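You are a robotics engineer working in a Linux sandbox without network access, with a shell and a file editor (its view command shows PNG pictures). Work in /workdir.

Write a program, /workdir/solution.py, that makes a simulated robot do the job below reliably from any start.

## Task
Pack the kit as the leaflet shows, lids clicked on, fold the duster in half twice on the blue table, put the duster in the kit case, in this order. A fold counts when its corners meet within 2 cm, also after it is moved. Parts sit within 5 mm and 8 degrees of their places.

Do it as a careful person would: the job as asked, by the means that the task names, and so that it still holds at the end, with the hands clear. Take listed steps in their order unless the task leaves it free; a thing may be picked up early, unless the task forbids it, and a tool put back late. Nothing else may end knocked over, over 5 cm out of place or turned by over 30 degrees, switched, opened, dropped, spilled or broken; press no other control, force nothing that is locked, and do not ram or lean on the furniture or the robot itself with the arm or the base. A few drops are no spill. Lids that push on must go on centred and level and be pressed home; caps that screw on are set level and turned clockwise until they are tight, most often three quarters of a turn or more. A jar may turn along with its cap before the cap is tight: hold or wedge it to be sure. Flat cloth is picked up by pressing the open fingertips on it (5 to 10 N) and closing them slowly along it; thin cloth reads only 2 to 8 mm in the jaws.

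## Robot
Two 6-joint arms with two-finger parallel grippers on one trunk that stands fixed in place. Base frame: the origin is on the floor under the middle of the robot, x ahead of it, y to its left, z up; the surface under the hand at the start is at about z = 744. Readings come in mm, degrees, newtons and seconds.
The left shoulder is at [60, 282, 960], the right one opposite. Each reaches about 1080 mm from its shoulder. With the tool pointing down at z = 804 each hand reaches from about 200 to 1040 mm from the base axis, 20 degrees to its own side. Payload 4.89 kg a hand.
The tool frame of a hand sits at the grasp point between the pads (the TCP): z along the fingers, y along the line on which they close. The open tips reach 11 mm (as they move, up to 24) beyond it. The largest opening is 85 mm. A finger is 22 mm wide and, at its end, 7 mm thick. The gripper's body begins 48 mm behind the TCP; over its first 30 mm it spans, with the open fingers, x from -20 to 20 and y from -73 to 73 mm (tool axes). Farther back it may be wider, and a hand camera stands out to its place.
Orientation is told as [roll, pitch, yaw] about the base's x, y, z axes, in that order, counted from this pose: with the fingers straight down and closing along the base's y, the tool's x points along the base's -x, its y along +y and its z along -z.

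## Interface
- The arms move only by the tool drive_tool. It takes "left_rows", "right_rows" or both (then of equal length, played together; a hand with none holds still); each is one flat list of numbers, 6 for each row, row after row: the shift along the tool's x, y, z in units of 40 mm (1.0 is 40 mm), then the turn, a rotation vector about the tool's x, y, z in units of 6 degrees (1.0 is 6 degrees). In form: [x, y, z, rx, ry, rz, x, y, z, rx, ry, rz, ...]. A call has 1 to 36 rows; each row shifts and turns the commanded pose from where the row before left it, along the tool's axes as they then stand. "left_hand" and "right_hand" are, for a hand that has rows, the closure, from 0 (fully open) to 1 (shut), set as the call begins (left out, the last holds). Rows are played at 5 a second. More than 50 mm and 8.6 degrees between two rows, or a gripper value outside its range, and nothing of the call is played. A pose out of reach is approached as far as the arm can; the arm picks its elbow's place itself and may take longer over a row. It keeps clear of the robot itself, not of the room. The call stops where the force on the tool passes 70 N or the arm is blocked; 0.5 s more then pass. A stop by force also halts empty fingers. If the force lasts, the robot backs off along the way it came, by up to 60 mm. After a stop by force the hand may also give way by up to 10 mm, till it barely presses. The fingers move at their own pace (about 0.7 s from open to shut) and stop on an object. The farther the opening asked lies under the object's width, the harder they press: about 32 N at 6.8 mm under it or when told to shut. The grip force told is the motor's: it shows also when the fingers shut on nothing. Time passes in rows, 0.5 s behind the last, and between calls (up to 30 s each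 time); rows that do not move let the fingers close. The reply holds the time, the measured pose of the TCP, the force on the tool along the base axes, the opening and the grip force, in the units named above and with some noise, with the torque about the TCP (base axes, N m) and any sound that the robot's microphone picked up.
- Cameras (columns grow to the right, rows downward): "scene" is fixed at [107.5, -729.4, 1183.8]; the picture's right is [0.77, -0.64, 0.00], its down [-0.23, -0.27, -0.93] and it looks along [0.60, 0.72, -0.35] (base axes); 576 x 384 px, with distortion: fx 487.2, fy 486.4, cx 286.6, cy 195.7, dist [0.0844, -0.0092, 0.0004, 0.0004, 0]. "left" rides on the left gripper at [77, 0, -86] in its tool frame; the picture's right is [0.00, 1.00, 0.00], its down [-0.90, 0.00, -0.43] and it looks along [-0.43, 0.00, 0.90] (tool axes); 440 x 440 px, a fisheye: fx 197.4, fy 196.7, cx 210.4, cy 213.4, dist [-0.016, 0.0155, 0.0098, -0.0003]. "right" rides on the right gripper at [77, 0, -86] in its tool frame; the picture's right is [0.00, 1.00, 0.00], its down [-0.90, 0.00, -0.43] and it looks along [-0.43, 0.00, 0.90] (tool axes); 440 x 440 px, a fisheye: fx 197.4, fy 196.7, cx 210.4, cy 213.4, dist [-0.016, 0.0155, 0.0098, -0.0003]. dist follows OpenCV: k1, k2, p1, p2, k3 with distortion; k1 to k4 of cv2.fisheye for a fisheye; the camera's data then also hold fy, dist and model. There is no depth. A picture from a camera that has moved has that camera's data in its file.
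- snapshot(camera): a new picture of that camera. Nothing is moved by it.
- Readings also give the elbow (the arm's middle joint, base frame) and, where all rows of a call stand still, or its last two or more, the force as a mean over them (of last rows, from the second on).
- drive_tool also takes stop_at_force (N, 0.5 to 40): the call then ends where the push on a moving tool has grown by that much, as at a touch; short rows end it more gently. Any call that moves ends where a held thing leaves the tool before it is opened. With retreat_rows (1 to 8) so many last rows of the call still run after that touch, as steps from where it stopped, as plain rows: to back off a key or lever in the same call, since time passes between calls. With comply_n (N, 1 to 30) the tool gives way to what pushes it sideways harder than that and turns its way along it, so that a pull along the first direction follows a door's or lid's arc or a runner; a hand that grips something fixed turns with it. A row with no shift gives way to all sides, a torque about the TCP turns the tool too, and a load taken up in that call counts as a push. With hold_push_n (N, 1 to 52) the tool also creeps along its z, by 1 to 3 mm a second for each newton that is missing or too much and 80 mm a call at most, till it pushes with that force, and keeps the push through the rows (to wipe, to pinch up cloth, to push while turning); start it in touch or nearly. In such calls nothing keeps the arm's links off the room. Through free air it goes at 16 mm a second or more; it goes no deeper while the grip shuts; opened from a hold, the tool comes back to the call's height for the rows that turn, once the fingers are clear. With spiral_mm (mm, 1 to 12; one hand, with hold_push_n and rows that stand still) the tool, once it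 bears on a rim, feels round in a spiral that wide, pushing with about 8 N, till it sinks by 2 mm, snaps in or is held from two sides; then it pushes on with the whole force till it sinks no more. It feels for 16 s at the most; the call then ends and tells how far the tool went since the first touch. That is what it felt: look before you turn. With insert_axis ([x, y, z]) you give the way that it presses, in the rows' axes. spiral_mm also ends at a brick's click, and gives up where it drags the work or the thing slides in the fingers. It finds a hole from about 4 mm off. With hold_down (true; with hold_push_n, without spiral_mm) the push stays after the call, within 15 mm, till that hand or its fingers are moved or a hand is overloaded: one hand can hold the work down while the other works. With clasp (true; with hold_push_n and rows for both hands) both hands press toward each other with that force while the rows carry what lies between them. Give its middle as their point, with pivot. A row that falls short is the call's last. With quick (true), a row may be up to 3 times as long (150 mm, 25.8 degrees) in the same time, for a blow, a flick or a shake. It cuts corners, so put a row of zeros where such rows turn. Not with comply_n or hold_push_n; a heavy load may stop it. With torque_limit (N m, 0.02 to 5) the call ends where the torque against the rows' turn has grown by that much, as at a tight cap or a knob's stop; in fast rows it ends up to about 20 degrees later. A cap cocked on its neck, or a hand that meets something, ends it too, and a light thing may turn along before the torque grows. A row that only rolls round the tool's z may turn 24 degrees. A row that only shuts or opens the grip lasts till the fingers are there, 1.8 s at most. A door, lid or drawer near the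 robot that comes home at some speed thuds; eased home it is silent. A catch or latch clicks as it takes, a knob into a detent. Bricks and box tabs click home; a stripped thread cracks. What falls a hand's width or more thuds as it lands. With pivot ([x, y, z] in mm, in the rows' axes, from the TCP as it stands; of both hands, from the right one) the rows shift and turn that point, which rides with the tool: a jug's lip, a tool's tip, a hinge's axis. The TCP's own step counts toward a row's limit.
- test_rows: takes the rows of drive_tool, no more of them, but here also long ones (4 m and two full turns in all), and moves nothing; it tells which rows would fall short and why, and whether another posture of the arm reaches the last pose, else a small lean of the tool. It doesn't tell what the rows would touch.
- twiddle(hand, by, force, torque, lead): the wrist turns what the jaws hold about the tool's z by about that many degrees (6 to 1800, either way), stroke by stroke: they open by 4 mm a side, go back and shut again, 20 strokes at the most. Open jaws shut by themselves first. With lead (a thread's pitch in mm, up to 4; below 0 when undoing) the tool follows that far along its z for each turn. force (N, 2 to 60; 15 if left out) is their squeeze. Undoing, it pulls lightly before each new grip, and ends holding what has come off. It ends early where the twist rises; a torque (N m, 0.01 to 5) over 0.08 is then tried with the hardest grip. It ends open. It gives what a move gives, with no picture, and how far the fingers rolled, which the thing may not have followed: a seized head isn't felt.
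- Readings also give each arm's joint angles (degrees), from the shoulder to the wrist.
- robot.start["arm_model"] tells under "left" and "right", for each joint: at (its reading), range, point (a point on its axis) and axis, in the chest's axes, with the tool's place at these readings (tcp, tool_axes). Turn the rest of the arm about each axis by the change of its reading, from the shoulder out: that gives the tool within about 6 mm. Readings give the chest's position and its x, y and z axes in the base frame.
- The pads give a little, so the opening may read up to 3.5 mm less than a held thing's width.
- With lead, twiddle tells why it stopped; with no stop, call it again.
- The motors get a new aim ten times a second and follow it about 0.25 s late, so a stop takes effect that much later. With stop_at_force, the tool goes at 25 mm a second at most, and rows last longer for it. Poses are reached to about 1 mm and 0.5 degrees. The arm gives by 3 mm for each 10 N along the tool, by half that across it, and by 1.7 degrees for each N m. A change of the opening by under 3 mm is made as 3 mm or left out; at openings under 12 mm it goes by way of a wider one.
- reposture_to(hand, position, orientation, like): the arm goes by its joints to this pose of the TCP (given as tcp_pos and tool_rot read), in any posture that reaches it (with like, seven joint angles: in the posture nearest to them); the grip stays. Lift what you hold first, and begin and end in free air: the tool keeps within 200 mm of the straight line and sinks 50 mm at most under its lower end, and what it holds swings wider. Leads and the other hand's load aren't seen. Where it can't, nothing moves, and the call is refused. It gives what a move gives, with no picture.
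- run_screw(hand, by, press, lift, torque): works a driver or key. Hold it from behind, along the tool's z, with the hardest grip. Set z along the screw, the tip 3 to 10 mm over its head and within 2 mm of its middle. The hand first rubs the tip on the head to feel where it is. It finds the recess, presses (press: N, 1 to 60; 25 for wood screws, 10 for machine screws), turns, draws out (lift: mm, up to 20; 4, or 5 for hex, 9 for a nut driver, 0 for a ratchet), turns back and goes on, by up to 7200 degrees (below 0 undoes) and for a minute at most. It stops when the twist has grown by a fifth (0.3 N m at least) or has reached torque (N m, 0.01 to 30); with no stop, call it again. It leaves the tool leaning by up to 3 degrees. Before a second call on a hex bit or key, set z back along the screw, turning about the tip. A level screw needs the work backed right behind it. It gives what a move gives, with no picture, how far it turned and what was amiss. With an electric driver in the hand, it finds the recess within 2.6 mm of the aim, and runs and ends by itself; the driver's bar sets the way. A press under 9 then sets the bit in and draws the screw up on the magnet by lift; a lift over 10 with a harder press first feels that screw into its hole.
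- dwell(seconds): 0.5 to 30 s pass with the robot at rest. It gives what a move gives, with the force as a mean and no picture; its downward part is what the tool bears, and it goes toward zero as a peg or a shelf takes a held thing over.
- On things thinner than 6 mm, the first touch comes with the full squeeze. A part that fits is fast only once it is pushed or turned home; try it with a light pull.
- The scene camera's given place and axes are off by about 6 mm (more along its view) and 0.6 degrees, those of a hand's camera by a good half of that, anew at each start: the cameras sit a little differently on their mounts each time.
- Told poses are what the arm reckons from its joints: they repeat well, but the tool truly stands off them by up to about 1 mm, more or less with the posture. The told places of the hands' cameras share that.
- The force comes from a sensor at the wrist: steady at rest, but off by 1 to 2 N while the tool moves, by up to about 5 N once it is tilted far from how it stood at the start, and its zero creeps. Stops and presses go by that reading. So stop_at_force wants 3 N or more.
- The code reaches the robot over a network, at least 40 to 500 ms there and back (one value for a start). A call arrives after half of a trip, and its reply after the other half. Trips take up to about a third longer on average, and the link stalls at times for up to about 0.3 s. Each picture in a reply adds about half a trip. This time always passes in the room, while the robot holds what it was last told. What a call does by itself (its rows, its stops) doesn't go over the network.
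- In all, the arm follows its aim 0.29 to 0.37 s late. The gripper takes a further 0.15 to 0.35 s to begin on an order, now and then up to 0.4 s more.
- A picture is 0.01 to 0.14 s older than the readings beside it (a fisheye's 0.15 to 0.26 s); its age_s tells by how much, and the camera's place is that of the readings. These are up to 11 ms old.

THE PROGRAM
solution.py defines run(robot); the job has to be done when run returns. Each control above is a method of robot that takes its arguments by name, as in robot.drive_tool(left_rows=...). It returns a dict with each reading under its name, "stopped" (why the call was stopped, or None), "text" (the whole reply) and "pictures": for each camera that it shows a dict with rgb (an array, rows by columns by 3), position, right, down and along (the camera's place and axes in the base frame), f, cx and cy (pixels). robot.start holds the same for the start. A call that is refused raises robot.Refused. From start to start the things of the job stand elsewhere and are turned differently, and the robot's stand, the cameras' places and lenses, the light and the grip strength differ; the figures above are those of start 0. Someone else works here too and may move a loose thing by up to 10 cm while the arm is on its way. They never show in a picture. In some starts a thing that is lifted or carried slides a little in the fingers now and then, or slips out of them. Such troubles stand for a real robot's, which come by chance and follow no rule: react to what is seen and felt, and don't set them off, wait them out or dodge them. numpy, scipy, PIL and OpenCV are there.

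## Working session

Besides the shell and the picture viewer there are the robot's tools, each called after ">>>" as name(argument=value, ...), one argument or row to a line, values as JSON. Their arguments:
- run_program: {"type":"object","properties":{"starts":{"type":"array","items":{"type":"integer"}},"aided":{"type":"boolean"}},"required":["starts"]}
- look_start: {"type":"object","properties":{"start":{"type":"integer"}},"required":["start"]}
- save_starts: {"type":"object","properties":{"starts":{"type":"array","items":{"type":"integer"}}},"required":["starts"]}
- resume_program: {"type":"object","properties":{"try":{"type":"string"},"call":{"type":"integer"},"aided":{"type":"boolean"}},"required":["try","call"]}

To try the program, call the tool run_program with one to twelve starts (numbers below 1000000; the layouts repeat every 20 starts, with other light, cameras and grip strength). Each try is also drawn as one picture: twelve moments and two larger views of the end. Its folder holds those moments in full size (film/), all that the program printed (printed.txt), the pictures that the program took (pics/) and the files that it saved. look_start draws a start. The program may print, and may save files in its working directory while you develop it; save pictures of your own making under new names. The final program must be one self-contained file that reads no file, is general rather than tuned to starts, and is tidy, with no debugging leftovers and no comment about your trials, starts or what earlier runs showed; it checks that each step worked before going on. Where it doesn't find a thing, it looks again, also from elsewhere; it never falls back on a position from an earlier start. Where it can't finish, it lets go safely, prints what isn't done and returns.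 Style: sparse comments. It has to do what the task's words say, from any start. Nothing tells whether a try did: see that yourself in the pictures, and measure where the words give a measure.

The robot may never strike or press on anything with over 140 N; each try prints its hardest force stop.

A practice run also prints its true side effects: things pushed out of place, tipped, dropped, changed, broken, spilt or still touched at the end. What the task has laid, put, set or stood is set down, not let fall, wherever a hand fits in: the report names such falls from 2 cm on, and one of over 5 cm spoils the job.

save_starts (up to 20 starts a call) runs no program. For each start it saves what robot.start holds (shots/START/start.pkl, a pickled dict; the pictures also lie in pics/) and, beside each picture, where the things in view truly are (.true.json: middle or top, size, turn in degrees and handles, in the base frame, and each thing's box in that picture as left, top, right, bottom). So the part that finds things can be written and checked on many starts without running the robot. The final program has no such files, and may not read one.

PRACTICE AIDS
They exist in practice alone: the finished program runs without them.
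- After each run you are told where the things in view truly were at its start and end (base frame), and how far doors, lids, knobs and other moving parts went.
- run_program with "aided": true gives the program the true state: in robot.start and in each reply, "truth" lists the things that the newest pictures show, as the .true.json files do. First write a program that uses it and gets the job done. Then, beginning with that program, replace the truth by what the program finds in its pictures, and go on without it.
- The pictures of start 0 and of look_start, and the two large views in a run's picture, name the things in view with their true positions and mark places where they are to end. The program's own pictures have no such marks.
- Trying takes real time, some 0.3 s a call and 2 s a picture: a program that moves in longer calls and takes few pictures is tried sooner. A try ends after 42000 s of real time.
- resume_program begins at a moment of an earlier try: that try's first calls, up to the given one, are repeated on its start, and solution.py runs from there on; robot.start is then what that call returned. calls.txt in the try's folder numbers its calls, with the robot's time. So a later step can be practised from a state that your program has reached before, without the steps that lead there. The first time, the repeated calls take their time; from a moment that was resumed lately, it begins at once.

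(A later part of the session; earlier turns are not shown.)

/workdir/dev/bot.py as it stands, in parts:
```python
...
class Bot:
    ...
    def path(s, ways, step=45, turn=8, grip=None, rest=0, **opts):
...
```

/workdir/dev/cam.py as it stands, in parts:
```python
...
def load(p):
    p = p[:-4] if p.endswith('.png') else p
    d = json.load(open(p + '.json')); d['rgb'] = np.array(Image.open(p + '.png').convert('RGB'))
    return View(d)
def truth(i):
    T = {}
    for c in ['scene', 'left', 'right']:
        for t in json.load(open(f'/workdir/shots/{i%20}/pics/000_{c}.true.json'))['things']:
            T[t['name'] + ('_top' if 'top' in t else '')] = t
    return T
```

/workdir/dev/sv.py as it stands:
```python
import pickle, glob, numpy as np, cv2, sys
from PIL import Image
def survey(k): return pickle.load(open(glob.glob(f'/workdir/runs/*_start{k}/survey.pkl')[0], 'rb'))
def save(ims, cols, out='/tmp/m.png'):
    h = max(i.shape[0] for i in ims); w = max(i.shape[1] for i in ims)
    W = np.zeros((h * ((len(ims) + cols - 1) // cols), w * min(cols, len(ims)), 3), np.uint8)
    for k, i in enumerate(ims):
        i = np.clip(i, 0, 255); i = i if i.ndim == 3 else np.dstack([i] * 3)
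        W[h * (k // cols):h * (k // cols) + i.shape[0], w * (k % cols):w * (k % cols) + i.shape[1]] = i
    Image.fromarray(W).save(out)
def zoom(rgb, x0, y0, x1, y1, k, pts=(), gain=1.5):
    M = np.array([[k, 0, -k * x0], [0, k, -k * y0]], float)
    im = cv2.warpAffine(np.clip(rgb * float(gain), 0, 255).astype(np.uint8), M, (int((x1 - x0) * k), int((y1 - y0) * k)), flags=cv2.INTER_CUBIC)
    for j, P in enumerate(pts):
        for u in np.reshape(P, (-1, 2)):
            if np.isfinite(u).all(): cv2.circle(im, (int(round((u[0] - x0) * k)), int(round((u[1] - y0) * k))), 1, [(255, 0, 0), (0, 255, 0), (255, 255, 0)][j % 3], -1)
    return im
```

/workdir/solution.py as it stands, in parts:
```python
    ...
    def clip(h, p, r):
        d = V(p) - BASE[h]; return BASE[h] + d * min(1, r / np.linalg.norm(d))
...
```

View /tmp/m.png

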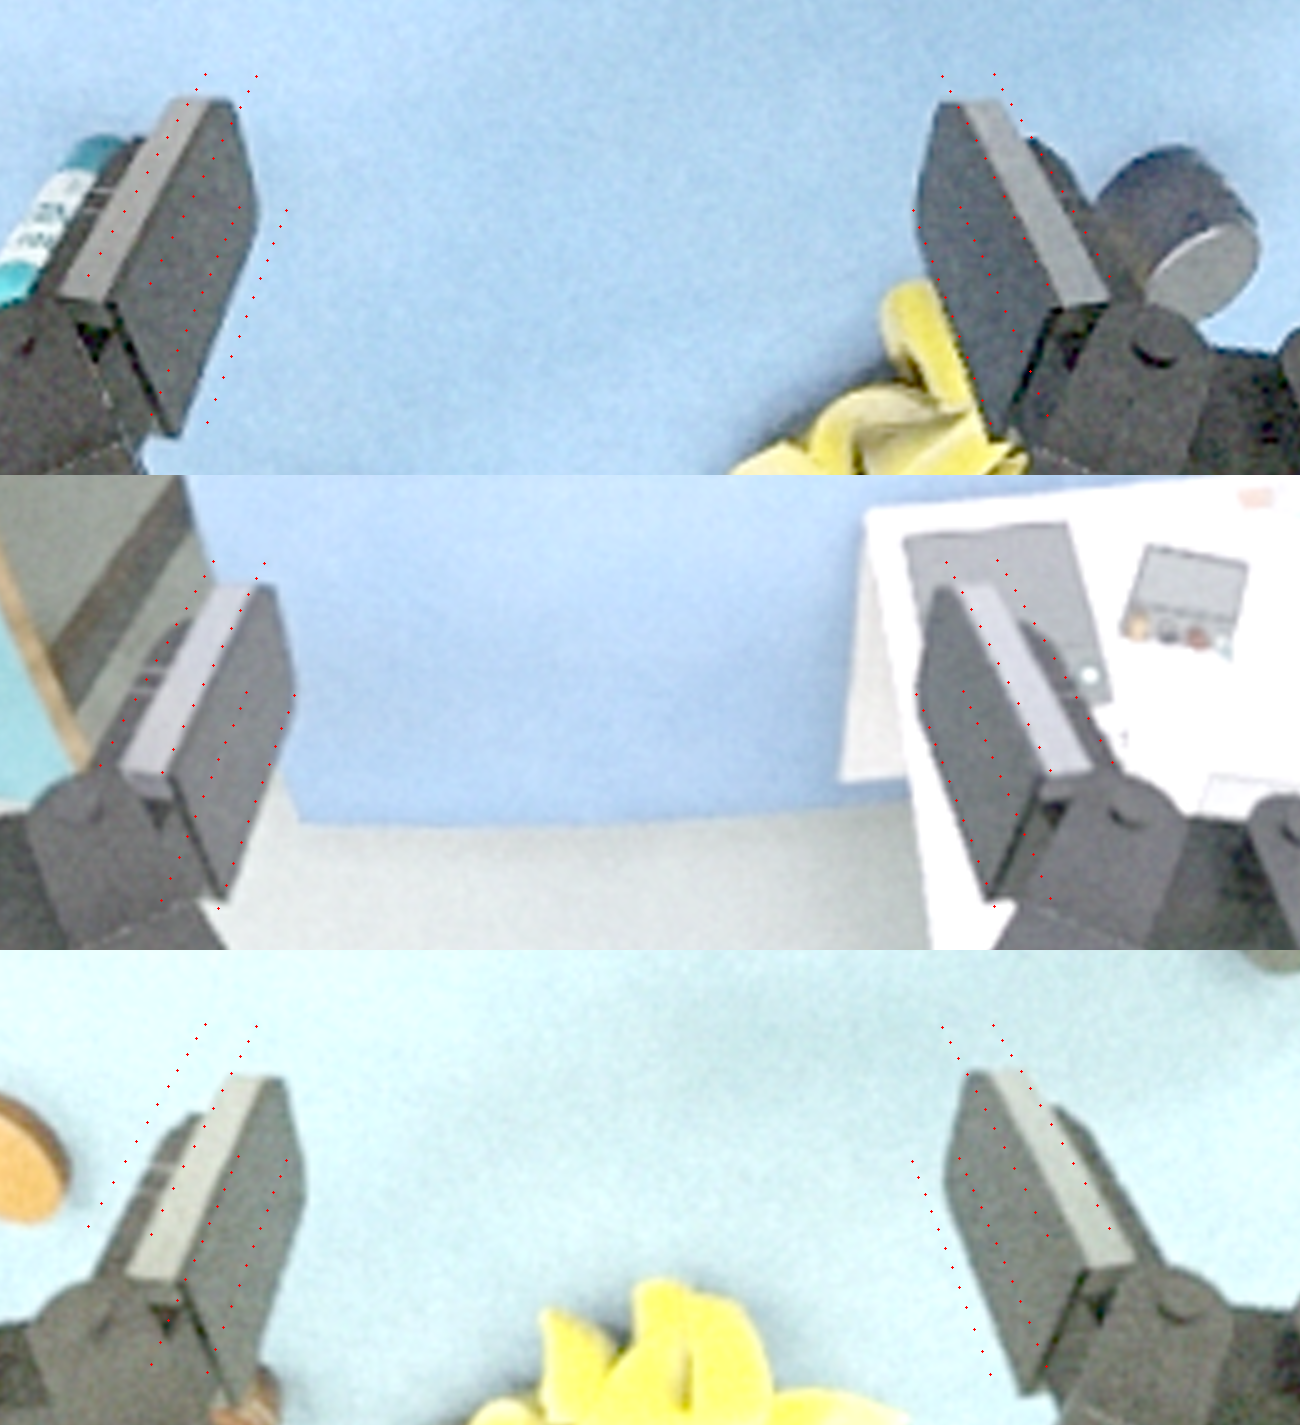

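```bash
cd /workdir; cat > dev/vis.py <<'EOF'
import numpy as np, cv2
from scipy import ndimage as ndi
from scipy.optimize import least_squares
from scipy.spatial.transform import Rotation as Rot
Z = np.array([0., 0., 1.])
def vec(*a): return np.concatenate([np.ravel(x) for x in a]).astype(float)
def unit(v): return v / (np.linalg.norm(v, axis=-1, keepdims=True) + 1e-12)
def rot(rpy): return Rot.from_euler('xyz', rpy, degrees=True).as_matrix() @ np.diag([-1., 1., -1.])
class View:
    def __init__(s, d, fix=None):
        s.rgb = np.asarray(d['rgb'], np.float32); s.c0 = vec(d['position'])
        u, _, vt = np.linalg.svd(np.array([d['right'], d['down'], d['along']], float).T); s.R0 = u @ vt
        s.f = vec(d['f'], d['fy']); s.o = vec(d['cx'], d['cy']); s.k = vec(d['dist'])
        s.fix = np.zeros(7) if fix is None else fix
    @property
    def c(s): return s.c0 + s.R0 @ s.fix[:3]
    @property
    def R(s): return s.R0 @ Rot.from_rotvec(np.radians(s.fix[3:6])).as_matrix()
    def project(s, P):
        q = (P - s.c) @ s.R
        r = np.hypot(q[..., 0], q[..., 1]) + 1e-9; t = np.arctan2(r, q[..., 2]); t2 = t * t; k = s.k
        return q[..., :2] * (t * (1 + t2 * (k[0] + t2 * (k[1] + t2 * (k[2] + t2 * k[3])))) / r)[..., None] * s.f * (1 + s.fix[6] / 100) + s.o
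    def sample(s, P, img=None): return pixels(s.rgb if img is None else img, s.project(P))
def pixels(img, uv):
    uv = uv.astype(np.float32); return cv2.remap(img, uv[..., 0], uv[..., 1], cv2.INTER_CUBIC)
def find_edges(v, img, P, T, reach):
    """P points, T tangents (outside is to the right of T seen from above); img grows outward"""
    u = v.project(P); t = unit(v.project(P + T * .5) - u); n = np.stack([-t[:, 1], t[:, 0]], -1)
    s = np.arange(-reach - 1.5, reach + 1.51, .25)
    prof = np.mean([pixels(img, (u + a * t)[:, None] + n[:, None] * s[:, None]) for a in (-1, 0, 1)], 0)
    g = ndi.gaussian_filter1d(prof, 2.4, axis=1, order=1, mode='nearest') * 4
    if g.ndim == 3: g = np.linalg.norm(g, axis=2)
    i = g[:, 5:-5].argmax(1) + 5; a, b, c = (g[np.arange(len(u)), i + j] for j in (-1, 0, 1))
    d = s[i] + .125 * np.clip((a - c) / np.minimum(a - 2 * b + c, -1e-9), -2, 2)
    ok = (b >= a) & (b >= c) & (np.linalg.norm(u - v.o, axis=1) < 200)
    return u + n * d[:, None], n, b * ok
def ring(c, r, z, n=48):
    a = np.arange(n) * 2 * np.pi / n
    return np.stack([c[0] + r * np.cos(a), c[1] + r * np.sin(a), np.full(n, z)], -1), np.stack([-np.sin(a), np.cos(a), 0 * a], -1)
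EOF
cat > dev/t1.py <<'EOF'
import sys; sys.path.insert(0,'/workdir/dev')
from sv import *
from vis import *
np.set_printoptions(precision=2, suppress=True, linewidth=200)
def calib(k, freef=True, show=None):
    S=survey(k); T=S['T']; c=T['kit case']; s=c['size'][0]/248; a=np.radians(c['yaw']); ex=vec(np.cos(a),np.sin(a)); ey=vec(-ex[1],ex[0]); zt=T['blue table_top']['top'][2]
    fix=np.zeros(7); Vs=[View(d['pic'],fix) for d in S['D'] if d['tag'] in('case','wells')]
    x=vec([vec(vec(c['centre'][:2])+s*(u*ex+92*ey),r*s) for u,r in((-96,17.5),(-35.7,23),(31,23))],zt+22*s,fix)
    def model(x):
        R=[ring(x[3*i:3*i+2],x[3*i+2],x[9]) for i in range(3)]
        return np.vstack([r[0] for r in R]),np.vstack([r[1] for r in R])
    L=[np.log(v.rgb.mean(2)+5) for v in Vs]
    for reach in (8,5,3,2,1.5):
        E=[find_edges(v,l,*model(x),reach) for v,l in zip(Vs,[v.rgb.mean(2) for v in Vs])]
        def res(x):
            fix[:]=x[10:]; P=model(x)[0]
            return vec(*[((v.project(P)-e)*n).sum(1)*np.clip(w/np.median(w),0,1) for v,(e,n,w) in zip(Vs,E)], x[10:13]/30, x[13:16]/3, x[16]*(.01 if freef else 100))
        r=least_squares(res,x,loss='cauchy',f_scale=reach/6); x=r.x; e=res(x)
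    W=x[:9].reshape(3,3); d=W[:,:2]-c['centre'][:2]
    print(k,'s%.3f'%s,c['size'],'fix',fix,'mad %.2f'%np.median(abs(e)),'deck %.1f'%((x[9]-zt)/s),'u',d@ex/s,'v',d@ey/s,'r',W[:,2]/s)
    if show is not None:
        for v,(e,n,w) in zip(Vs,E):
            u=v.project(vec(W[1,:2],x[9])); show.append(zoom(v.rgb,u[0]-60,u[1]-60,u[0]+60,u[1]+60,3,[v.project(model(x)[0]),e],2))
    return fix.copy(),x
if __name__=='__main__':
    ims=[]
    for k in range(20,28):
        calib(k,True,ims if k==23 else None); calib(k,False)
    save(ims,5)
EOF
python3 dev/t1.py
```

```text
20 s1.000 [248.0, 273.0, 22.0] fix [-1.57  6.8  -9.68 -0.2   0.34  0.44 -0.03] mad 0.08 deck 32.3 u [-96.27 -36.32  30.19] v [93.01 92.58 92.17] r [17.6  23.08 23.1 ]
20 s1.000 [248.0, 273.0, 22.0] fix [ -1.59   7.28 -10.76  -0.2    0.35   0.44  -0.  ] mad 0.08 deck 33.4 u [-96.26 -36.31  30.19] v [93.01 92.58 92.18] r [17.6  23.09 23.1 ]
21 s1.137 [282.0, 311.0, 25.0] fix [  1.21  13.36 -20.55  -0.01  -0.25   0.64  -0.12] mad 0.08 deck 41.2 u [-97.59 -37.39  29.34] v [93.39 92.9  92.38] r [17.69 23.2  23.2 ]
21 s1.137 [282.0, 311.0, 25.0] fix [  1.09  13.26 -20.45  -0.    -0.21   0.63  -0.  ] mad 0.07 deck 41.0 u [-97.57 -37.38  29.34] v [93.38 92.9  92.39] r [17.68 23.19 23.19]
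22 s1.048 [260.0, 286.0, 23.0] fix [  0.76  15.33 -28.22  -0.46   0.42  -0.22  -0.22] mad 0.07 deck 47.3 u [-95.95 -35.88  30.64] v [90.99 91.37 91.73] r [17.63 23.17 23.19]
22 s1.048 [260.0, 286.0, 23.0] fix [  0.68  11.42 -20.07  -0.41   0.44  -0.22  -0.  ] mad 0.07 deck 38.2 u [-95.96 -35.9   30.64] v [90.94 91.33 91.71] r [17.61 23.18 23.2 ]
23 s1.097 [272.0, 299.0, 24.0] fix [ 0.47 -2.36 -2.93 -0.    0.01 -0.24 -0.25] mad 0.10 deck 19.2 u [-96.21 -35.94  30.95] v [91.66 91.3  90.87] r [17.68 23.23 23.29]
23 s1.097 [272.0, 299.0, 24.0] fix [ 0.5  -3.06 -1.42  0.06 -0.   -0.24 -0.  ] mad 0.10 deck 17.2 u [-96.22 -35.96  30.96] v [91.66 91.28 90.85] r [17.67 23.24 23.29]
24 s1.105 [274.0, 302.0, 25.0] fix [ 1.52  2.63  4.03 -0.22 -0.37  0.36 -0.36] mad 0.11 deck 20.4 u [-96.31 -36.29  29.91] v [92.06 92.   91.93] r [17.46 22.98 23.01]
24 s1.105 [274.0, 302.0, 25.0] fix [ 1.79  2.28  4.1  -0.21 -0.44  0.38 -0.  ] mad 0.10 deck 19.5 u [-96.28 -36.3   29.9 ] v [92.1  92.02 91.91] r [17.44 22.97 23.02]
25 s1.060 [263.0, 290.0, 24.0] fix [  3.21   6.34 -16.04   0.39  -0.25   0.15  -0.21] mad 0.07 deck 41.5 u [-96.57 -36.32  30.36] v [91.7  91.84 91.97] r [17.67 23.22 23.21]
25 s1.060 [263.0, 290.0, 24.0] fix [  3.25   3.66 -10.48   0.43  -0.26   0.15  -0.  ] mad 0.07 deck 35.2 u [-96.59 -36.35  30.36] v [91.7  91.83 91.97] r [17.66 23.23 23.21]
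26 s1.081 [268.0, 295.0, 24.0] fix [ 0.32  0.96  3.49 -0.39 -0.23 -0.05 -1.13] mad 0.07 deck 14.4 u [-95.76 -35.61  31.02] v [91.66 91.19 90.62] r [17.53 23.03 23.06]
26 s1.081 [268.0, 295.0, 24.0] fix [-0.74 -1.75  8.27 -0.26  0.09 -0.1  -0.  ] mad 0.08 deck 7.5 u [-95.53 -35.53  30.96] v [91.53 91.18 90.74] r [17.49 23.   23.01]
27 s1.117 [277.0, 305.0, 25.0] fix [-2.12  4.15  7.76  0.12  0.    0.   -0.31] mad 0.07 deck 22.0 u [-96.93 -36.68  30.09] v [91.   91.38 91.83] r [17.48 23.02 23.08]
27 s1.117 [277.0, 305.0, 25.0] fix [-2.24  2.05 11.11  0.08  0.03  0.02 -0.  ] mad 0.07 deck 18.0 u [-96.95 -36.7   30.07] v [91.03 91.4  91.83] r [17.48 23.03 23.09]
```

```bash
cd /workdir; sed -i 's|x\[16\]\*(.01 if freef else 100))|x[16]*(.01 if freef else 100), np.full(100,(x[9]-zt-22.3*s)*.05))|' dev/t1.py; cat > dev/t2.py <<'EOF'
from t1 import *
def fingers(g):
    yin,zt,xn,xf,yout=g; P=[];T=[]
    for sg in (-1,1):
        C=np.array([[xn,sg*yout,zt-5],[xn,sg*yout,zt],[xn,sg*yin,zt],[xf,sg*yin,zt],[xf,sg*yin,zt-32]])
        for a,b,n in zip(C[:-1],C[1:],(3,6,10,14)):
            P+=[a+(b-a)*t for t in np.linspace(.25,.75,n)]; T+=[unit(b-a)*-sg]*n
    return np.array(P),np.array(T)
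ims=[];G=[];FX={}
for k in range(20,28):
    fix,_=calib(k,False); FX[k]=fix; S=survey(k); st=S['start']
    v0=View(st['pictures']['right']); Rt=rot(st['right_tool_rot']); pt=vec(st['right_tcp_pos'])
    mR=Rt.T@v0.R0; mc=Rt.T@(v0.c0-pt)
    if k<22: print(mc,np.degrees(np.arctan2(-mR[0,2],mR[2,2])),mR.round(4).tolist())
    v=View(st['pictures']['right'],fix); v.c0=mc; v.R0=mR
    img=np.percentile([d['pic']['rgb'].mean(2) for d in S['D'] if d['hand']=='right'],70,axis=0).astype(np.float32)
    g=vec(42.5,9,11,-11,49.5)
    for reach in (5,3,2,1.5):
        e,n,w=find_edges(v,img,*fingers(g),reach)
        f=lambda g: vec(((v.project(fingers(g)[0])-e)*n).sum(1)*(w>0),(g[2]-11)*1)
        g=least_squares(f,g,loss='cauchy',f_scale=reach/5).x
    print('   fingers',g,np.median(abs(f(g))), [d['w'] for d in S['D'] if d['hand']=='right'][:3])
    ims.append(zoom(np.dstack([img]*3),110,230,320,310,4,[v.project(fingers(g)[0]),e],2))
save(ims[:4],2); pickle.dump(FX,open('/workdir/dev/fx.pkl','wb'))
EOF
cd dev; python3 t2.py
```

```text
20 s1.000 [248.0, 273.0, 22.0] fix [-1.59  2.6  -0.68 -0.18  0.36  0.45 -0.  ] mad 0.07 deck 22.3 u [-96.26 -36.32  30.16] v [93.03 92.58 92.16] r [17.6  23.08 23.09]
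[ 77.6   -0.46 -86.5 ] 25.46819705361479 [[-0.0016, -0.9028, -0.43], [1.0, -0.0011, -0.0013], [0.0007, -0.43, 0.9028]]
   fingers [37.38  2.62 15.5  -3.57 42.41] 0.19572959581910698 [85.2, 85.2, 85.2]
21 s1.137 [282.0, 311.0, 25.0] fix [ 0.93  3.99 -1.41 -0.05 -0.17  0.62 -0.  ] mad 0.07 deck 22.4 u [-97.61 -37.42  29.33] v [93.32 92.87 92.41] r [17.69 23.19 23.2 ]
[ 77.6   -0.71 -86.8 ] 25.360557772199314 [[0.0021, -0.9036, -0.4283], [1.0, 0.0025, -0.0004], [0.0015, -0.4283, 0.9036]]
   fingers [ 41.31  10.6   11.   -10.99  89.62] 0.16536546774470695 [85.2, 85.2, 85.2]
22 s1.048 [260.0, 286.0, 23.0] fix [ 0.41  4.23 -5.09 -0.43  0.51 -0.23 -0.  ] mad 0.06 deck 22.3 u [-95.96 -35.92  30.63] v [90.86 91.28 91.69] r [17.6  23.18 23.2 ]
   fingers [ 40.69   8.97  11.01 -10.63  51.05] 0.12526972658972307 [85.0, 85.0, 85.0]
23 s1.097 [272.0, 299.0, 24.0] fix [ 0.55 -0.65 -6.45  0.07 -0.02 -0.25 -0.  ] mad 0.08 deck 22.3 u [-96.24 -35.96  30.95] v [91.67 91.3  90.87] r [17.67 23.24 23.29]
   fingers [ 40.4    9.14  11.   -10.23  49.81] 0.4620932299562712 [85.1, 85.1, 85.1]
24 s1.105 [274.0, 302.0, 25.0] fix [ 1.81  3.54  1.36 -0.23 -0.45  0.39 -0.  ] mad 0.08 deck 22.3 u [-96.3  -36.3   29.91] v [92.12 92.02 91.9 ] r [17.44 22.98 23.02]
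   fingers [ 39.94   8.27  11.1  -10.25  48.35] 0.32568913894538176 [85.2, 85.2, 85.2]
25 s1.060 [263.0, 290.0, 24.0] fix [ 3.26 -2.29  1.83  0.4  -0.27  0.14 -0.  ] mad 0.05 deck 22.3 u [-96.63 -36.38  30.33] v [91.7  91.83 91.97] r [17.67 23.23 23.22]
   fingers [ 50.19  32.17  -4.44 -31.28  65.93] 0.16282704274222706 [85.2, 85.2, 85.2]
26 s1.081 [268.0, 295.0, 24.0] fix [-0.73  5.3  -6.11 -0.22  0.09 -0.1  -0.  ] mad 0.07 deck 22.2 u [-95.53 -35.52  30.98] v [91.57 91.23 90.78] r [17.49 23.01 23.01]
   fingers [ 40.42   9.12  10.87 -10.89  47.67] 0.20030396386656427 [85.2, 85.2, 85.2]
27 s1.117 [277.0, 305.0, 25.0] fix [-2.22  4.21  6.82  0.1   0.03  0.01 -0.  ] mad 0.06 deck 22.3 u [-96.91 -36.68  30.06] v [91.02 91.4  91.85] r [17.47 23.02 23.08]
   fingers [ 40.71  10.27  11.01 -11.08  51.52] 0.1450449983003605 [85.3, 85.3, 85.3]
```

View /tmp/m.png

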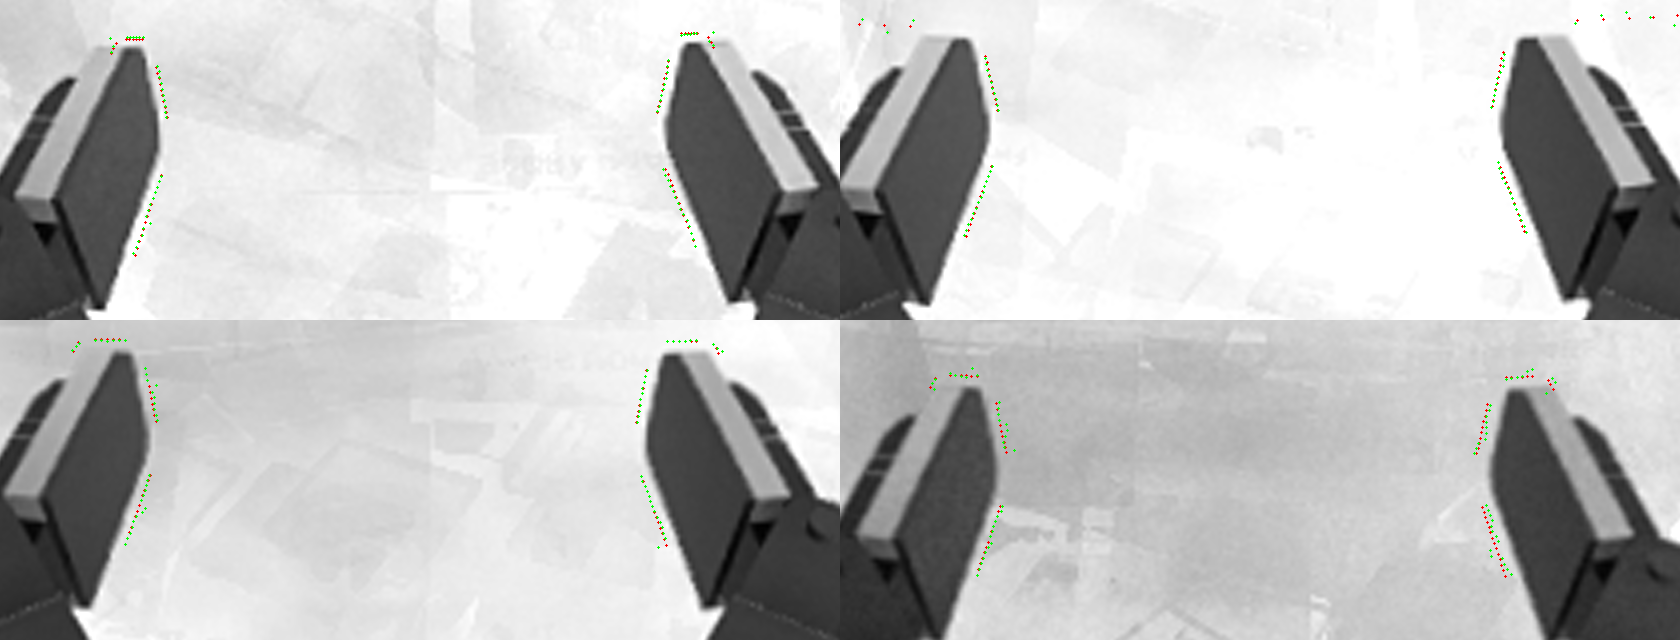

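```bash
cd /workdir/dev; sed -i 's/unit(b-a)\*-sg/unit(b-a)*sg/; s/g=vec(42.5,9,11,-11,49.5)/g=vec(42.5,7,11,-11,49.5)/' t2.py; python3 t2.py | grep fingers; python3 - <<'EOF'
from t1 import *
for i in range(8):
    st=pickle.load(open(f'/workdir/shots/{i}/start.pkl','rb'))
    for h in ('left','right'):
        v0=View(st['pictures'][h]); Rt=rot(st[h+'_tool_rot']); pt=vec(st[h+'_tcp_pos']); print(h,Rt.T@(v0.c0-pt),end=' ')
    print(st['left_tcp_pos'],st['right_tcp_pos'], st['left_tool_rot'],st['right_tool_rot'])
EOF
```

```text
   fingers [38.76  2.07 14.45 -3.32 46.35] 0.12445644193645243 [85.2, 85.2, 85.2]
   fingers [41.53  6.6  11.01 -7.82 50.09] 0.12454848782404954 [85.2, 85.2, 85.2]
   fingers [41.25  5.54 11.03 -7.89 49.44] 0.14414124963390124 [85.0, 85.0, 85.0]
   fingers [ 43.19   8.91  11.   -10.55  90.98] 0.18941260506438332 [85.1, 85.1, 85.1]
   fingers [ 30.99 -16.28  25.85  11.87  37.35] 0.17779038429574825 [85.2, 85.2, 85.2]
   fingers [ 52.77  32.18  -7.47 -31.57  63.15] 0.07596476496907356 [85.2, 85.2, 85.2]
   fingers [ 47.71  21.56   0.28 -21.38  56.6 ] 0.07671077291541853 [85.2, 85.2, 85.2]
   fingers [41.02  6.43 11.11 -7.51 49.27] 0.12340361849106064 [85.3, 85.3, 85.3]
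left [ 75.95   0.37 -86.83] right [ 77.8  -0.9 -86.7] [567.5, 286.1, 1087.1] [523.7, -199.7, 1060.6] [0.0, -0.1, 0.2] [0.0, 0.0, 0.0]
left [ 75.75   0.2  -86.67] right [ 77.75  -0.6  -86.46] [567.0, 280.5, 1088.5] [678.5, -225.9, 1043.5] [0.0, 0.1, 0.0] [0.0, 0.1, 0.0]
left [ 76.    0.7 -86.6] right [ 77.7   -0.65 -86.3 ] [544.9, 132.3, 1054.9] [655.0, -409.3, 1078.6] [0.0, 0.0, 0.0] [-0.1, 0.0, 0.0]
left [ 74.1   0.6 -83.1] right [ 77.55  -0.8  -86.84] [522.7, 202.1, 1025.4] [593.2, -254.2, 1020.4] [0.0, 0.0, 0.0] [0.0, -0.1, 0.0]
left [ 75.9   0.4 -86.9] right [ 77.6  -0.8 -86.7] [660.2, 312.6, 1022.0] [585.2, -196.4, 1065.7] [0.0, 0.0, 0.0] [0.0, 0.0, 0.0]
left [ 75.6   0.4 -86.9] right [ 77.5  -0.7 -86.9] [642.2, 397.0, 980.5] [543.2, -138.2, 1032.7] [0.0, 0.0, 0.0] [0.0, 0.0, 0.0]
left [ 75.65   0.15 -86.63] right [ 77.5  -0.8 -86.9] [713.0, 324.6, 1012.0] [642.4, -268.7, 1032.0] [0.1, -0.1, 0.0] [0.0, 0.0, 0.0]
left [ 76.3    0.28 -86.7 ] right [ 77.65  -0.6  -86.76] [532.6, 175.4, 1060.3] [635.2, -325.9, 989.0] [-0.1, 0.0, 0.1] [0.0, 0.1, 0.0]
```

```bash
cd /workdir/dev; cat > t2.py <<'EOF'
from t1 import *
def fingers(g):
    yin,zt,hw,sl,y0=g; P=[];T=[]
    for sg in (-1,1):
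        C=np.array([[hw,sg*(yin+7),zt],[hw,sg*yin,zt],[-hw,sg*yin,zt],[-hw,sg*(yin+sl),zt-32]])+[0,y0,0]
        for a,b,n in zip(C[:-1],C[1:],(8,10,14)):
            P+=[a+(b-a)*t for t in np.linspace(.25,.75,n)]; T+=[unit(b-a)*sg]*n
    return np.array(P),np.array(T)
ims=[];FX=pickle.load(open('fx.pkl','rb'))
for k in range(20,28):
    fix=FX[k]; S=survey(k); st=S['start']
    v0=View(st['pictures']['right']); Rt=rot(st['right_tool_rot']); pt=vec(st['right_tcp_pos'])
    mR=Rt.T@v0.R0; mc=Rt.T@(v0.c0-pt)
    v=View(st['pictures']['right'],fix); v.c0=mc; v.R0=mR
    img=np.percentile([d['pic']['rgb'].mean(2) for d in S['D'] if d['hand']=='right'],70,axis=0).astype(np.float32)
    g=vec(42.5,8,10,0,0)
    for reach in (5,3,2,1.5):
        e,n,w=find_edges(v,img,*fingers(g),reach)
        f=lambda g: vec(((v.project(fingers(g)[0])-e)*n).sum(1)*(w>0))
        g=least_squares(f,g,loss='cauchy',f_scale=reach/5).x
    print('   fingers',g,'%.2f'%np.median(abs(f(g))), [d['w'] for d in S['D'] if d['hand']=='right'][:1])
    ims.append(zoom(np.dstack([img]*3),110,230,320,310,4,[v.project(fingers(g)[0]),e],1.5))
save(ims[:2],2)
EOF
python3 t2.py
```

```text
   fingers [41.74  9.02  9.72  0.31  0.16] 0.11 [85.2]
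   fingers [42.46  8.74  9.52 -0.16 -0.04] 0.12 [85.2]
   fingers [42.11  7.58  9.61 -0.03  0.1 ] 0.06 [85.0]
   fingers [42.41  8.    9.63 -0.08  0.45] 0.08 [85.1]
   fingers [41.67  8.06  9.23 -0.23 -0.39] 0.14 [85.2]
   fingers [42.28  9.1   9.58 -0.02  0.59] 0.07 [85.2]
   fingers [41.87  7.38  9.42 -0.15 -0.2 ] 0.07 [85.2]
   fingers [42.    8.55  9.58  0.21  0.1 ] 0.10 [85.3]
```

View /tmp/m.png

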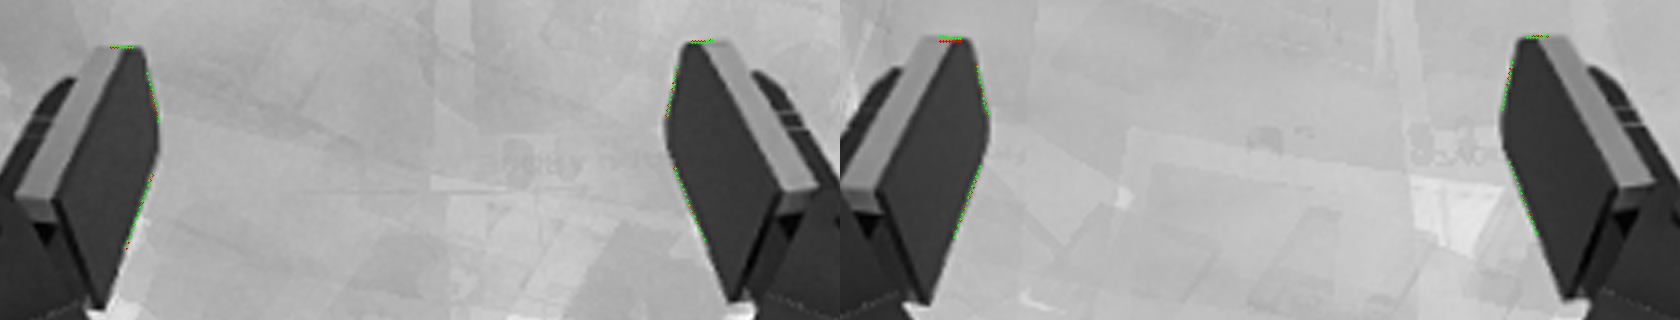

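```bash
cd /workdir/dev
cat > t3.py <<'EOF'
from t1 import *
FX=pickle.load(open('fx.pkl','rb')); ims=[]
names = ['black cream jar', 'brown cream jar', 'black jar lid', 'brown jar lid', 'suede brush', 'cleaner bottle', 'bottle cap']
st={n:[] for n in names+['kit case','duster','label']}; tabs=[]
for k in range(20,28):
    S=survey(k); T=S['T']; zt=T['blue table_top']['top'][2]; s=T['kit case']['size'][0]/248
    print(k,[ (np.array(T[n]['size'])/s).round(1).tolist() for n in names[1::2]+names[4::2]])
    best={}
    for d in S['D']:
        v=View(d['pic'],FX[k] if d['hand']=='right' else None); L=np.log(cv2.GaussianBlur(v.rgb,(0,0),1)+8)
        m=(L[...,2]-L[...,0]>.3)&(L[...,2]-L[...,1]>.03); t=np.median(L[m],0); tabs.append(vec(np.exp(t)-8,t[2]-t[0],t[2]-t[1]))
        for n in names+['kit case','duster']:
            c=vec(T[n]['centre']); 
            if n=='cleaner bottle': c[2]=zt+60*s
            elif n in names: c[2]=T[n]['foot_top_z'][1]-2
            u=v.project(c)
            if np.linalg.norm(u-v.o)<190 and u[1]<235 and np.linalg.norm(c-v.c)<480:
                l=pixels(L,u[None,None])[0,0]-t; st[n].append([l[0]-l[2],l[1]-(l[0]+l[2])/2,l[1]])
                if n in names and d['hand']=='right':
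                    e=c-v.c; q=np.hypot(*e[:2])/np.linalg.norm(e)**2
                    if q>best.get(n,(0,))[0]: best[n]=(q,v,vec(T[n]['centre']))
    if k in (22,26):
        for n in names:
            if n in best:
                q,v,c=best[n]; a=unit(c-v.c); r=unit(np.cross(a,Z)); up=np.cross(r,a); g=np.arange(-55,55,.5)
                ims.append(np.sqrt(np.clip(v.sample(c+g[None,:,None]*r-g[:,None,None]*up),0,255)/255)*290)
            else: ims.append(np.zeros((220,220,3)))
print('table',np.percentile(tabs,[0,50,100],axis=0))
for n in st:
    if st[n]: print(n,len(st[n]),*np.percentile(st[n],[2,15,50,85,98],axis=0).T)
save(ims,7)
EOF
python3 t3.py
```

```text
20 [[44.0, 44.0, 37.0], [47.0, 47.0, 11.0], [33.0, 33.0, 87.0], [28.0, 70.0, 31.0], [23.0, 23.0, 21.0]]
21 [[44.9, 44.9, 36.9], [47.5, 47.5, 11.4], [33.4, 33.4, 87.1], [28.1, 70.4, 30.8], [22.9, 22.9, 21.1]]
22 [[44.8, 44.8, 37.2], [46.7, 46.7, 11.4], [33.4, 33.4, 86.8], [27.7, 70.6, 30.5], [22.9, 22.9, 21.0]]
23 [[44.7, 44.7, 37.4], [47.4, 47.4, 10.9], [33.7, 33.7, 86.6], [27.4, 70.2, 30.1], [22.8, 22.8, 21.0]]
24 [[44.4, 44.4, 37.1], [47.1, 47.1, 10.9], [33.5, 33.5, 86.9], [28.1, 70.6, 30.8], [23.5, 23.5, 21.7]]
25 [[44.3, 44.3, 36.8], [47.1, 47.1, 11.3], [33.0, 33.0, 86.8], [27.3, 70.7, 30.2], [23.6, 23.6, 21.7]]
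26 [[44.4, 44.4, 37.0], [47.2, 47.2, 11.1], [33.3, 33.3, 87.0], [27.8, 70.3, 30.5], [23.1, 23.1, 21.3]]
27 [[44.8, 44.8, 36.7], [47.5, 47.5, 10.7], [33.1, 33.1, 86.8], [27.8, 70.7, 30.4], [23.3, 23.3, 21.5]]
table [[nan nan nan nan nan]
 [nan nan nan nan nan]
 [nan nan nan nan nan]]
black cream jar 38 [nan nan nan nan nan] [nan nan nan nan nan] [nan nan nan nan nan]
brown cream jar 40 [nan nan nan nan nan] [nan nan nan nan nan] [nan nan nan nan nan]
black jar lid 44 [nan nan nan nan nan] [nan nan nan nan nan] [nan nan nan nan nan]
brown jar lid 38 [nan nan nan nan nan] [nan nan nan nan nan] [nan nan nan nan nan]
suede brush 24 [0.72 0.84 0.93 1.13 1.28] [-0.17 -0.07  0.03  0.13  0.14] [-0.01  0.1   0.23  0.72  1.16]
cleaner bottle 22 [nan nan nan nan nan] [nan nan nan nan nan] [nan nan nan nan nan]
bottle cap 34 [nan nan nan nan nan] [nan nan nan nan nan] [nan nan nan nan nan]
kit case 50 [nan nan nan nan nan] [nan nan nan nan nan] [nan nan nan nan nan]
duster 18 [nan nan nan nan nan] [nan nan nan nan nan] [nan nan nan nan nan]
numpy/_core/fromnumeric.py:3860: RuntimeWarning: Mean of empty slice.
  return _methods._mean(a, axis=axis, dtype=dtype,
numpy/_core/_methods.py:136: RuntimeWarning: invalid value encountered in divide
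  ret = um.true_divide(
```

View /tmp/m.png

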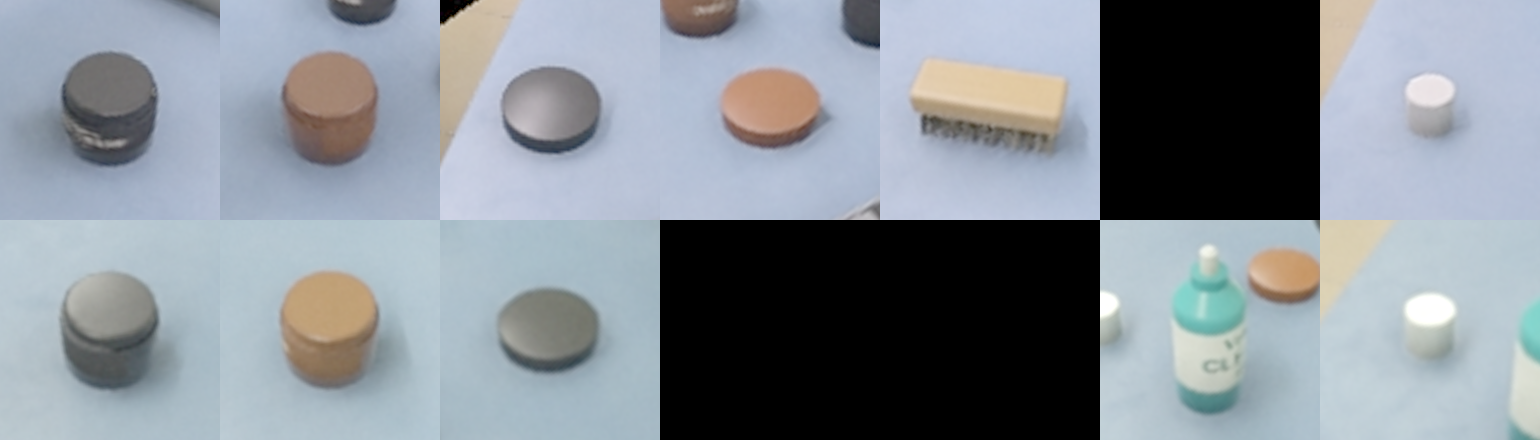

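```bash
cd /workdir/dev; python3 - <<'EOF'
s=open('t3.py').read()
s=s.replace("m=(L[...,2]-L[...,0]>.3)&(L[...,2]-L[...,1]>.03); t=np.median(L[m],0)","Y,X=np.mgrid[:440,:440]; ok=(np.hypot(X-210,Y-213)<195)&(Y<232); bl=2*L[...,2]-L[...,0]-L[...,1]; m=ok&(bl>np.percentile(bl[ok],85)-.2); t=np.median(L[m],0)")
s=s.replace("    print(k,[ (np","    #").replace("    if k in (22,26):","    print(k,*[np.percentile([t for t,d in zip(tabs[-len(S['D']):],S['D']) if d['hand']==h],[0,100],axis=0).T[[1,3,4]].round(2).tolist() for h in ('left','right')])\n    if k in (22,26):")
open('t3.py','w').write(s)
EOF
python3 t3.py
```

```text
20 [[125.14, 144.75], [0.2, 0.21], [0.06, 0.07]] [[104.97, 145.03], [0.18, 0.25], [0.02, 0.04]]
21 [[97.32, 121.81], [0.42, 0.46], [0.17, 0.17]] [[92.55, 136.94], [0.31, 0.41], [0.13, 0.17]]
22 [[108.91, 130.42], [0.26, 0.3], [0.15, 0.17]] [[111.67, 127.21], [0.24, 0.32], [0.17, 0.19]]
23 [[89.4, 103.12], [0.5, 0.51], [0.22, 0.23]] [[98.56, 112.42], [0.39, 0.44], [0.23, 0.24]]
24 [[115.19, 133.71], [0.21, 0.24], [0.02, 0.03]] [[107.2, 131.35], [0.0, 0.24], [0.01, 0.1]]
25 [[110.69, 123.33], [0.43, 0.45], [0.21, 0.23]] [[110.92, 123.81], [0.29, 0.39], [0.1, 0.13]]
26 [[96.11, 104.47], [0.27, 0.3], [0.11, 0.12]] [[94.08, 125.06], [0.24, 0.3], [0.08, 0.1]]
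27 [[93.2, 102.6], [0.19, 0.22], [0.05, 0.06]] [[83.21, 117.03], [0.18, 0.21], [0.02, 0.04]]
table [[ 65.82  83.21  85.81   0.     0.01]
 [ 94.52 114.61 132.16   0.27   0.11]
 [131.87 145.03 160.87   0.51   0.24]]
black cream jar 38 [0.25 0.27 0.32 0.36 0.4 ] [-0.05 -0.03 -0.    0.02  0.05] [-0.97 -0.88 -0.73 -0.16  0.17]
brown cream jar 40 [0.51 0.74 1.05 1.27 1.31] [-0.09 -0.06  0.01  0.05  0.1 ] [-0.58 -0.44 -0.39 -0.11  0.21]
black jar lid 44 [0.27 0.28 0.33 0.37 0.39] [-0.04 -0.02 -0.    0.03  0.04] [-0.92 -0.78 -0.7  -0.28 -0.11]
brown jar lid 38 [0.59 0.7  1.04 1.19 1.25] [-0.16 -0.12 -0.08 -0.01  0.04] [-0.63 -0.55 -0.37 -0.15 -0.01]
suede brush 24 [0.58 0.71 0.82 0.98 1.17] [0.01 0.03 0.07 0.14 0.15] [-0.05  0.01  0.13  0.21  0.26]
cleaner bottle 22 [-0.66 -0.56 -0.42 -0.18  0.26] [0.07 0.21 0.37 0.45 0.54] [-0.24 -0.16 -0.06  0.1   0.18]
bottle cap 34 [0.26 0.29 0.34 0.44 0.47] [-0.03 -0.02 -0.    0.01  0.02] [0.29 0.33 0.43 0.51 0.58]
kit case 50 [0.21 0.24 0.28 0.33 0.39] [-0.03 -0.02 -0.    0.02  0.03] [-0.22 -0.11  0.07  0.22  0.41]
duster 18 [0.83 1.04 1.52 1.84 1.91] [0.11 0.14 0.39 0.52 0.54] [-1.36 -1.19 -0.36  0.07  0.23]
```

```bash
cd /workdir/dev; python3 - <<'EOF'
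from t1 import *
st=pickle.load(open('/workdir/shots/0/start.pkl','rb'))
print(st.keys()); m=st['arm_model']
for h in m: print(h, str(m[h])[:1300])
print(st['text'][-300:])
print([ (round(pickle.load(open(f'/workdir/shots/{i}/start.pkl','rb'))[h+'_tcp_pos'][2])) for i in range(20) for h in ('left','right')])
from cam import truth
for i in range(20):
    T=truth(i)
    if 'kit leaflet' in T: l=T['kit leaflet']; print(i,np.array(l['centre'])-T['blue table_top']['top'],l['size'],l['yaw'],end=' | ')
EOF
cat > t4.py <<'EOF'
from t1 import *
FX=pickle.load(open('fx.pkl','rb')); ims=[]
for n in ['brown cream jar','brown jar lid','cleaner bottle','bottle cap','suede brush']:
    B=[]
    for k in range(20,28):
        S=survey(k); T=S['T']; zt=T['blue table_top']['top'][2]; s=T['kit case']['size'][0]/248
        for d in S['D']:
            if d['hand']!='right': continue
            v=View(d['pic'],FX[k]); c=vec(T[n]['centre']); u=v.project(c); e=c-v.c
            if np.linalg.norm(u-v.o)<175 and u[1]<225: B.append((np.hypot(*e[:2])/np.linalg.norm(e)**2,v,vec(c[:2],zt),s))
    for q,v,c,s in sorted(B,key=lambda b:-b[0])[:2 if 'bottle' in n or 'cream' in n else 1]:
        r=unit(np.cross(c-v.c,Z)); g=np.arange(-30,30,.25); z=np.arange(100,-20,-.25)
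        im=np.clip(np.sqrt(np.clip(v.sample(c+s*(g[None,:,None]*r+z[:,None,None]*Z)),0,255)/255)*290,0,255)
        im[::40,::4]=(255,0,0); im[::4,::40]=(255,0,0); ims.append(im)
save(ims,8)
EOF
python3 t4.py
```

```text
dict_keys(['stopped', 'text', 'time', 'left_tcp_pos', 'left_tool_rot', 'left_force', 'left_ft_torque', 'left_gripper_width', 'left_finger_force', 'left_joint angles', 'left_elbow', 'right_tcp_pos', 'right_tool_rot', 'right_force', 'right_ft_torque', 'right_gripper_width', 'right_finger_force', 'right_joint angles', 'right_elbow', 'chest position', 'chest axes', 'pictures', 'arm_model'])
left {'at': [-0.03, 2.55, 0.0, 95.6, 98.23, 89.99, 0.16], 'range': [[-170.0, 170.0], [-95.0, 112.0], [0.0, 0.0], [2.0, 164.0], [-66.0, 273.0], [-170.0, 170.0], [-175.0, 175.0]], 'point': [[60.0, 420.0, 0.0], [60.1, 282.0, 0.0], [60.1, 282.0, 0.0], [78.9, 413.0, 424.6], [467.0, 413.2, 369.0], [467.0, 286.2, 369.0], [567.2, 286.2, 269.2]], 'axis': [[0.0, 0.0, -1.0], [-0.0005, 1.0, 0.0], [0.0, 0.0, 0.0], [-0.0005, 1.0, 0.0], [0.0005, -1.0, 0.0], [1.0, 0.0005, 0.0015], [-0.0015, 0.0002, 1.0]], 'slides': [False, False, False, False, False, False, False], 'tcp': [567.4, 286.2, 127.1], 'tool_axes': [[-1.0, -0.0033, -0.0015], [-0.0033, 1.0, -0.0002], [0.0015, -0.0002, -1.0]]}
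right {'at': [10.26, 1.64, 0.0, 100.45, 102.07, 89.98, 10.21], 'range': [[-170.0, 170.0], [-95.0, 112.0], [0.0, 0.0], [2.0, 164.0], [-66.0, 273.0], [-170.0, 170.0], [-175.0, 175.0]], 'point': [[60.0, -420.0, 0.0], [35.4, -284.2, 0.0], [35.4, -284.2, 0.0], [70.7, -411.0, 424.8], [447.9, -342.7, 342.7], [425.3, -217.7, 342.7], [523.6, -199.9, 242.7]], 'axis': [[0.0, 0.0, 1.0], [-0.1781, 0.984, 0.0], [0.0, 0.0, 0.0], [-0.1781, 0.984, 0.0], [0.1781, -0.984, 0.0], [-0.984, -0.1781, 0.0002], [-0.0003, 0.0003, -1.0]], 'slides': [False, False, False, False, False, False, False], 'tcp': [523.6, -199.8, 100.7], 'tool_axes': [[-1.0, -0.0008, 0.0003], [-0.0008, 1.0, 0.0003], [-0.0003, 0.0003, -1.0]]}
ce: [0.0, 0.0, 0.0]
right_ft_torque: [0.0, 0.0, 0.0]
right_gripper_width: 85.0
right_finger_force: 0.2
right_joint angles: [10.3, 1.6, 0.0, 100.4, 102.1, 90.0, 10.2]
right_elbow: [71.0, -411.1, 1385.0]
chest position: [0.0, -0.1, 960.0]
chest axes: [[1.0, 0.0, 0.0], [0.0, 1.0, 0.0], [0.0, 0.0, 1.0]]
[1087, 1061, 1088, 1044, 1055, 1079, 1025, 1020, 1022, 1066, 980, 1033, 1012, 1032, 1060, 989, 974, 1002, 1003, 1066, 1069, 1024, 1013, 1005, 993, 989, 1018, 1066, 1069, 1014, 1065, 1049, 1069, 1045, 1054, 1048, 1081, 1039, 1022, 1026]
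1 [ 221. -164.  126.] [399.0, 183.0, 252.0] -89.0 | 2 [ 172. -219.  131.] [416.0, 191.0, 263.0] -93.0 | 3 [ 247. -109.  127.] [402.0, 184.0, 254.0] -86.0 | 6 [ 237. -216.  127.] [404.0, 185.0, 255.0] -87.0 | 7 [ 207. -180.  131.] [413.0, 189.0, 261.0] -93.0 | 13 [ 235. -188.  144.] [455.0, 208.0, 287.0] -90.0 | 14 [ 224. -162.  127.] [403.0, 185.0, 254.0] -90.0 | 15 [ 220. -269.  124.] [392.0, 180.0, 248.0] -98.0 | 16 [ 224. -190.  132.] [417.0, 191.0, 264.0] -93.0 | 19 [ 244. -227.  130.] [410.0, 188.0, 259.0] -86.0 | 
```

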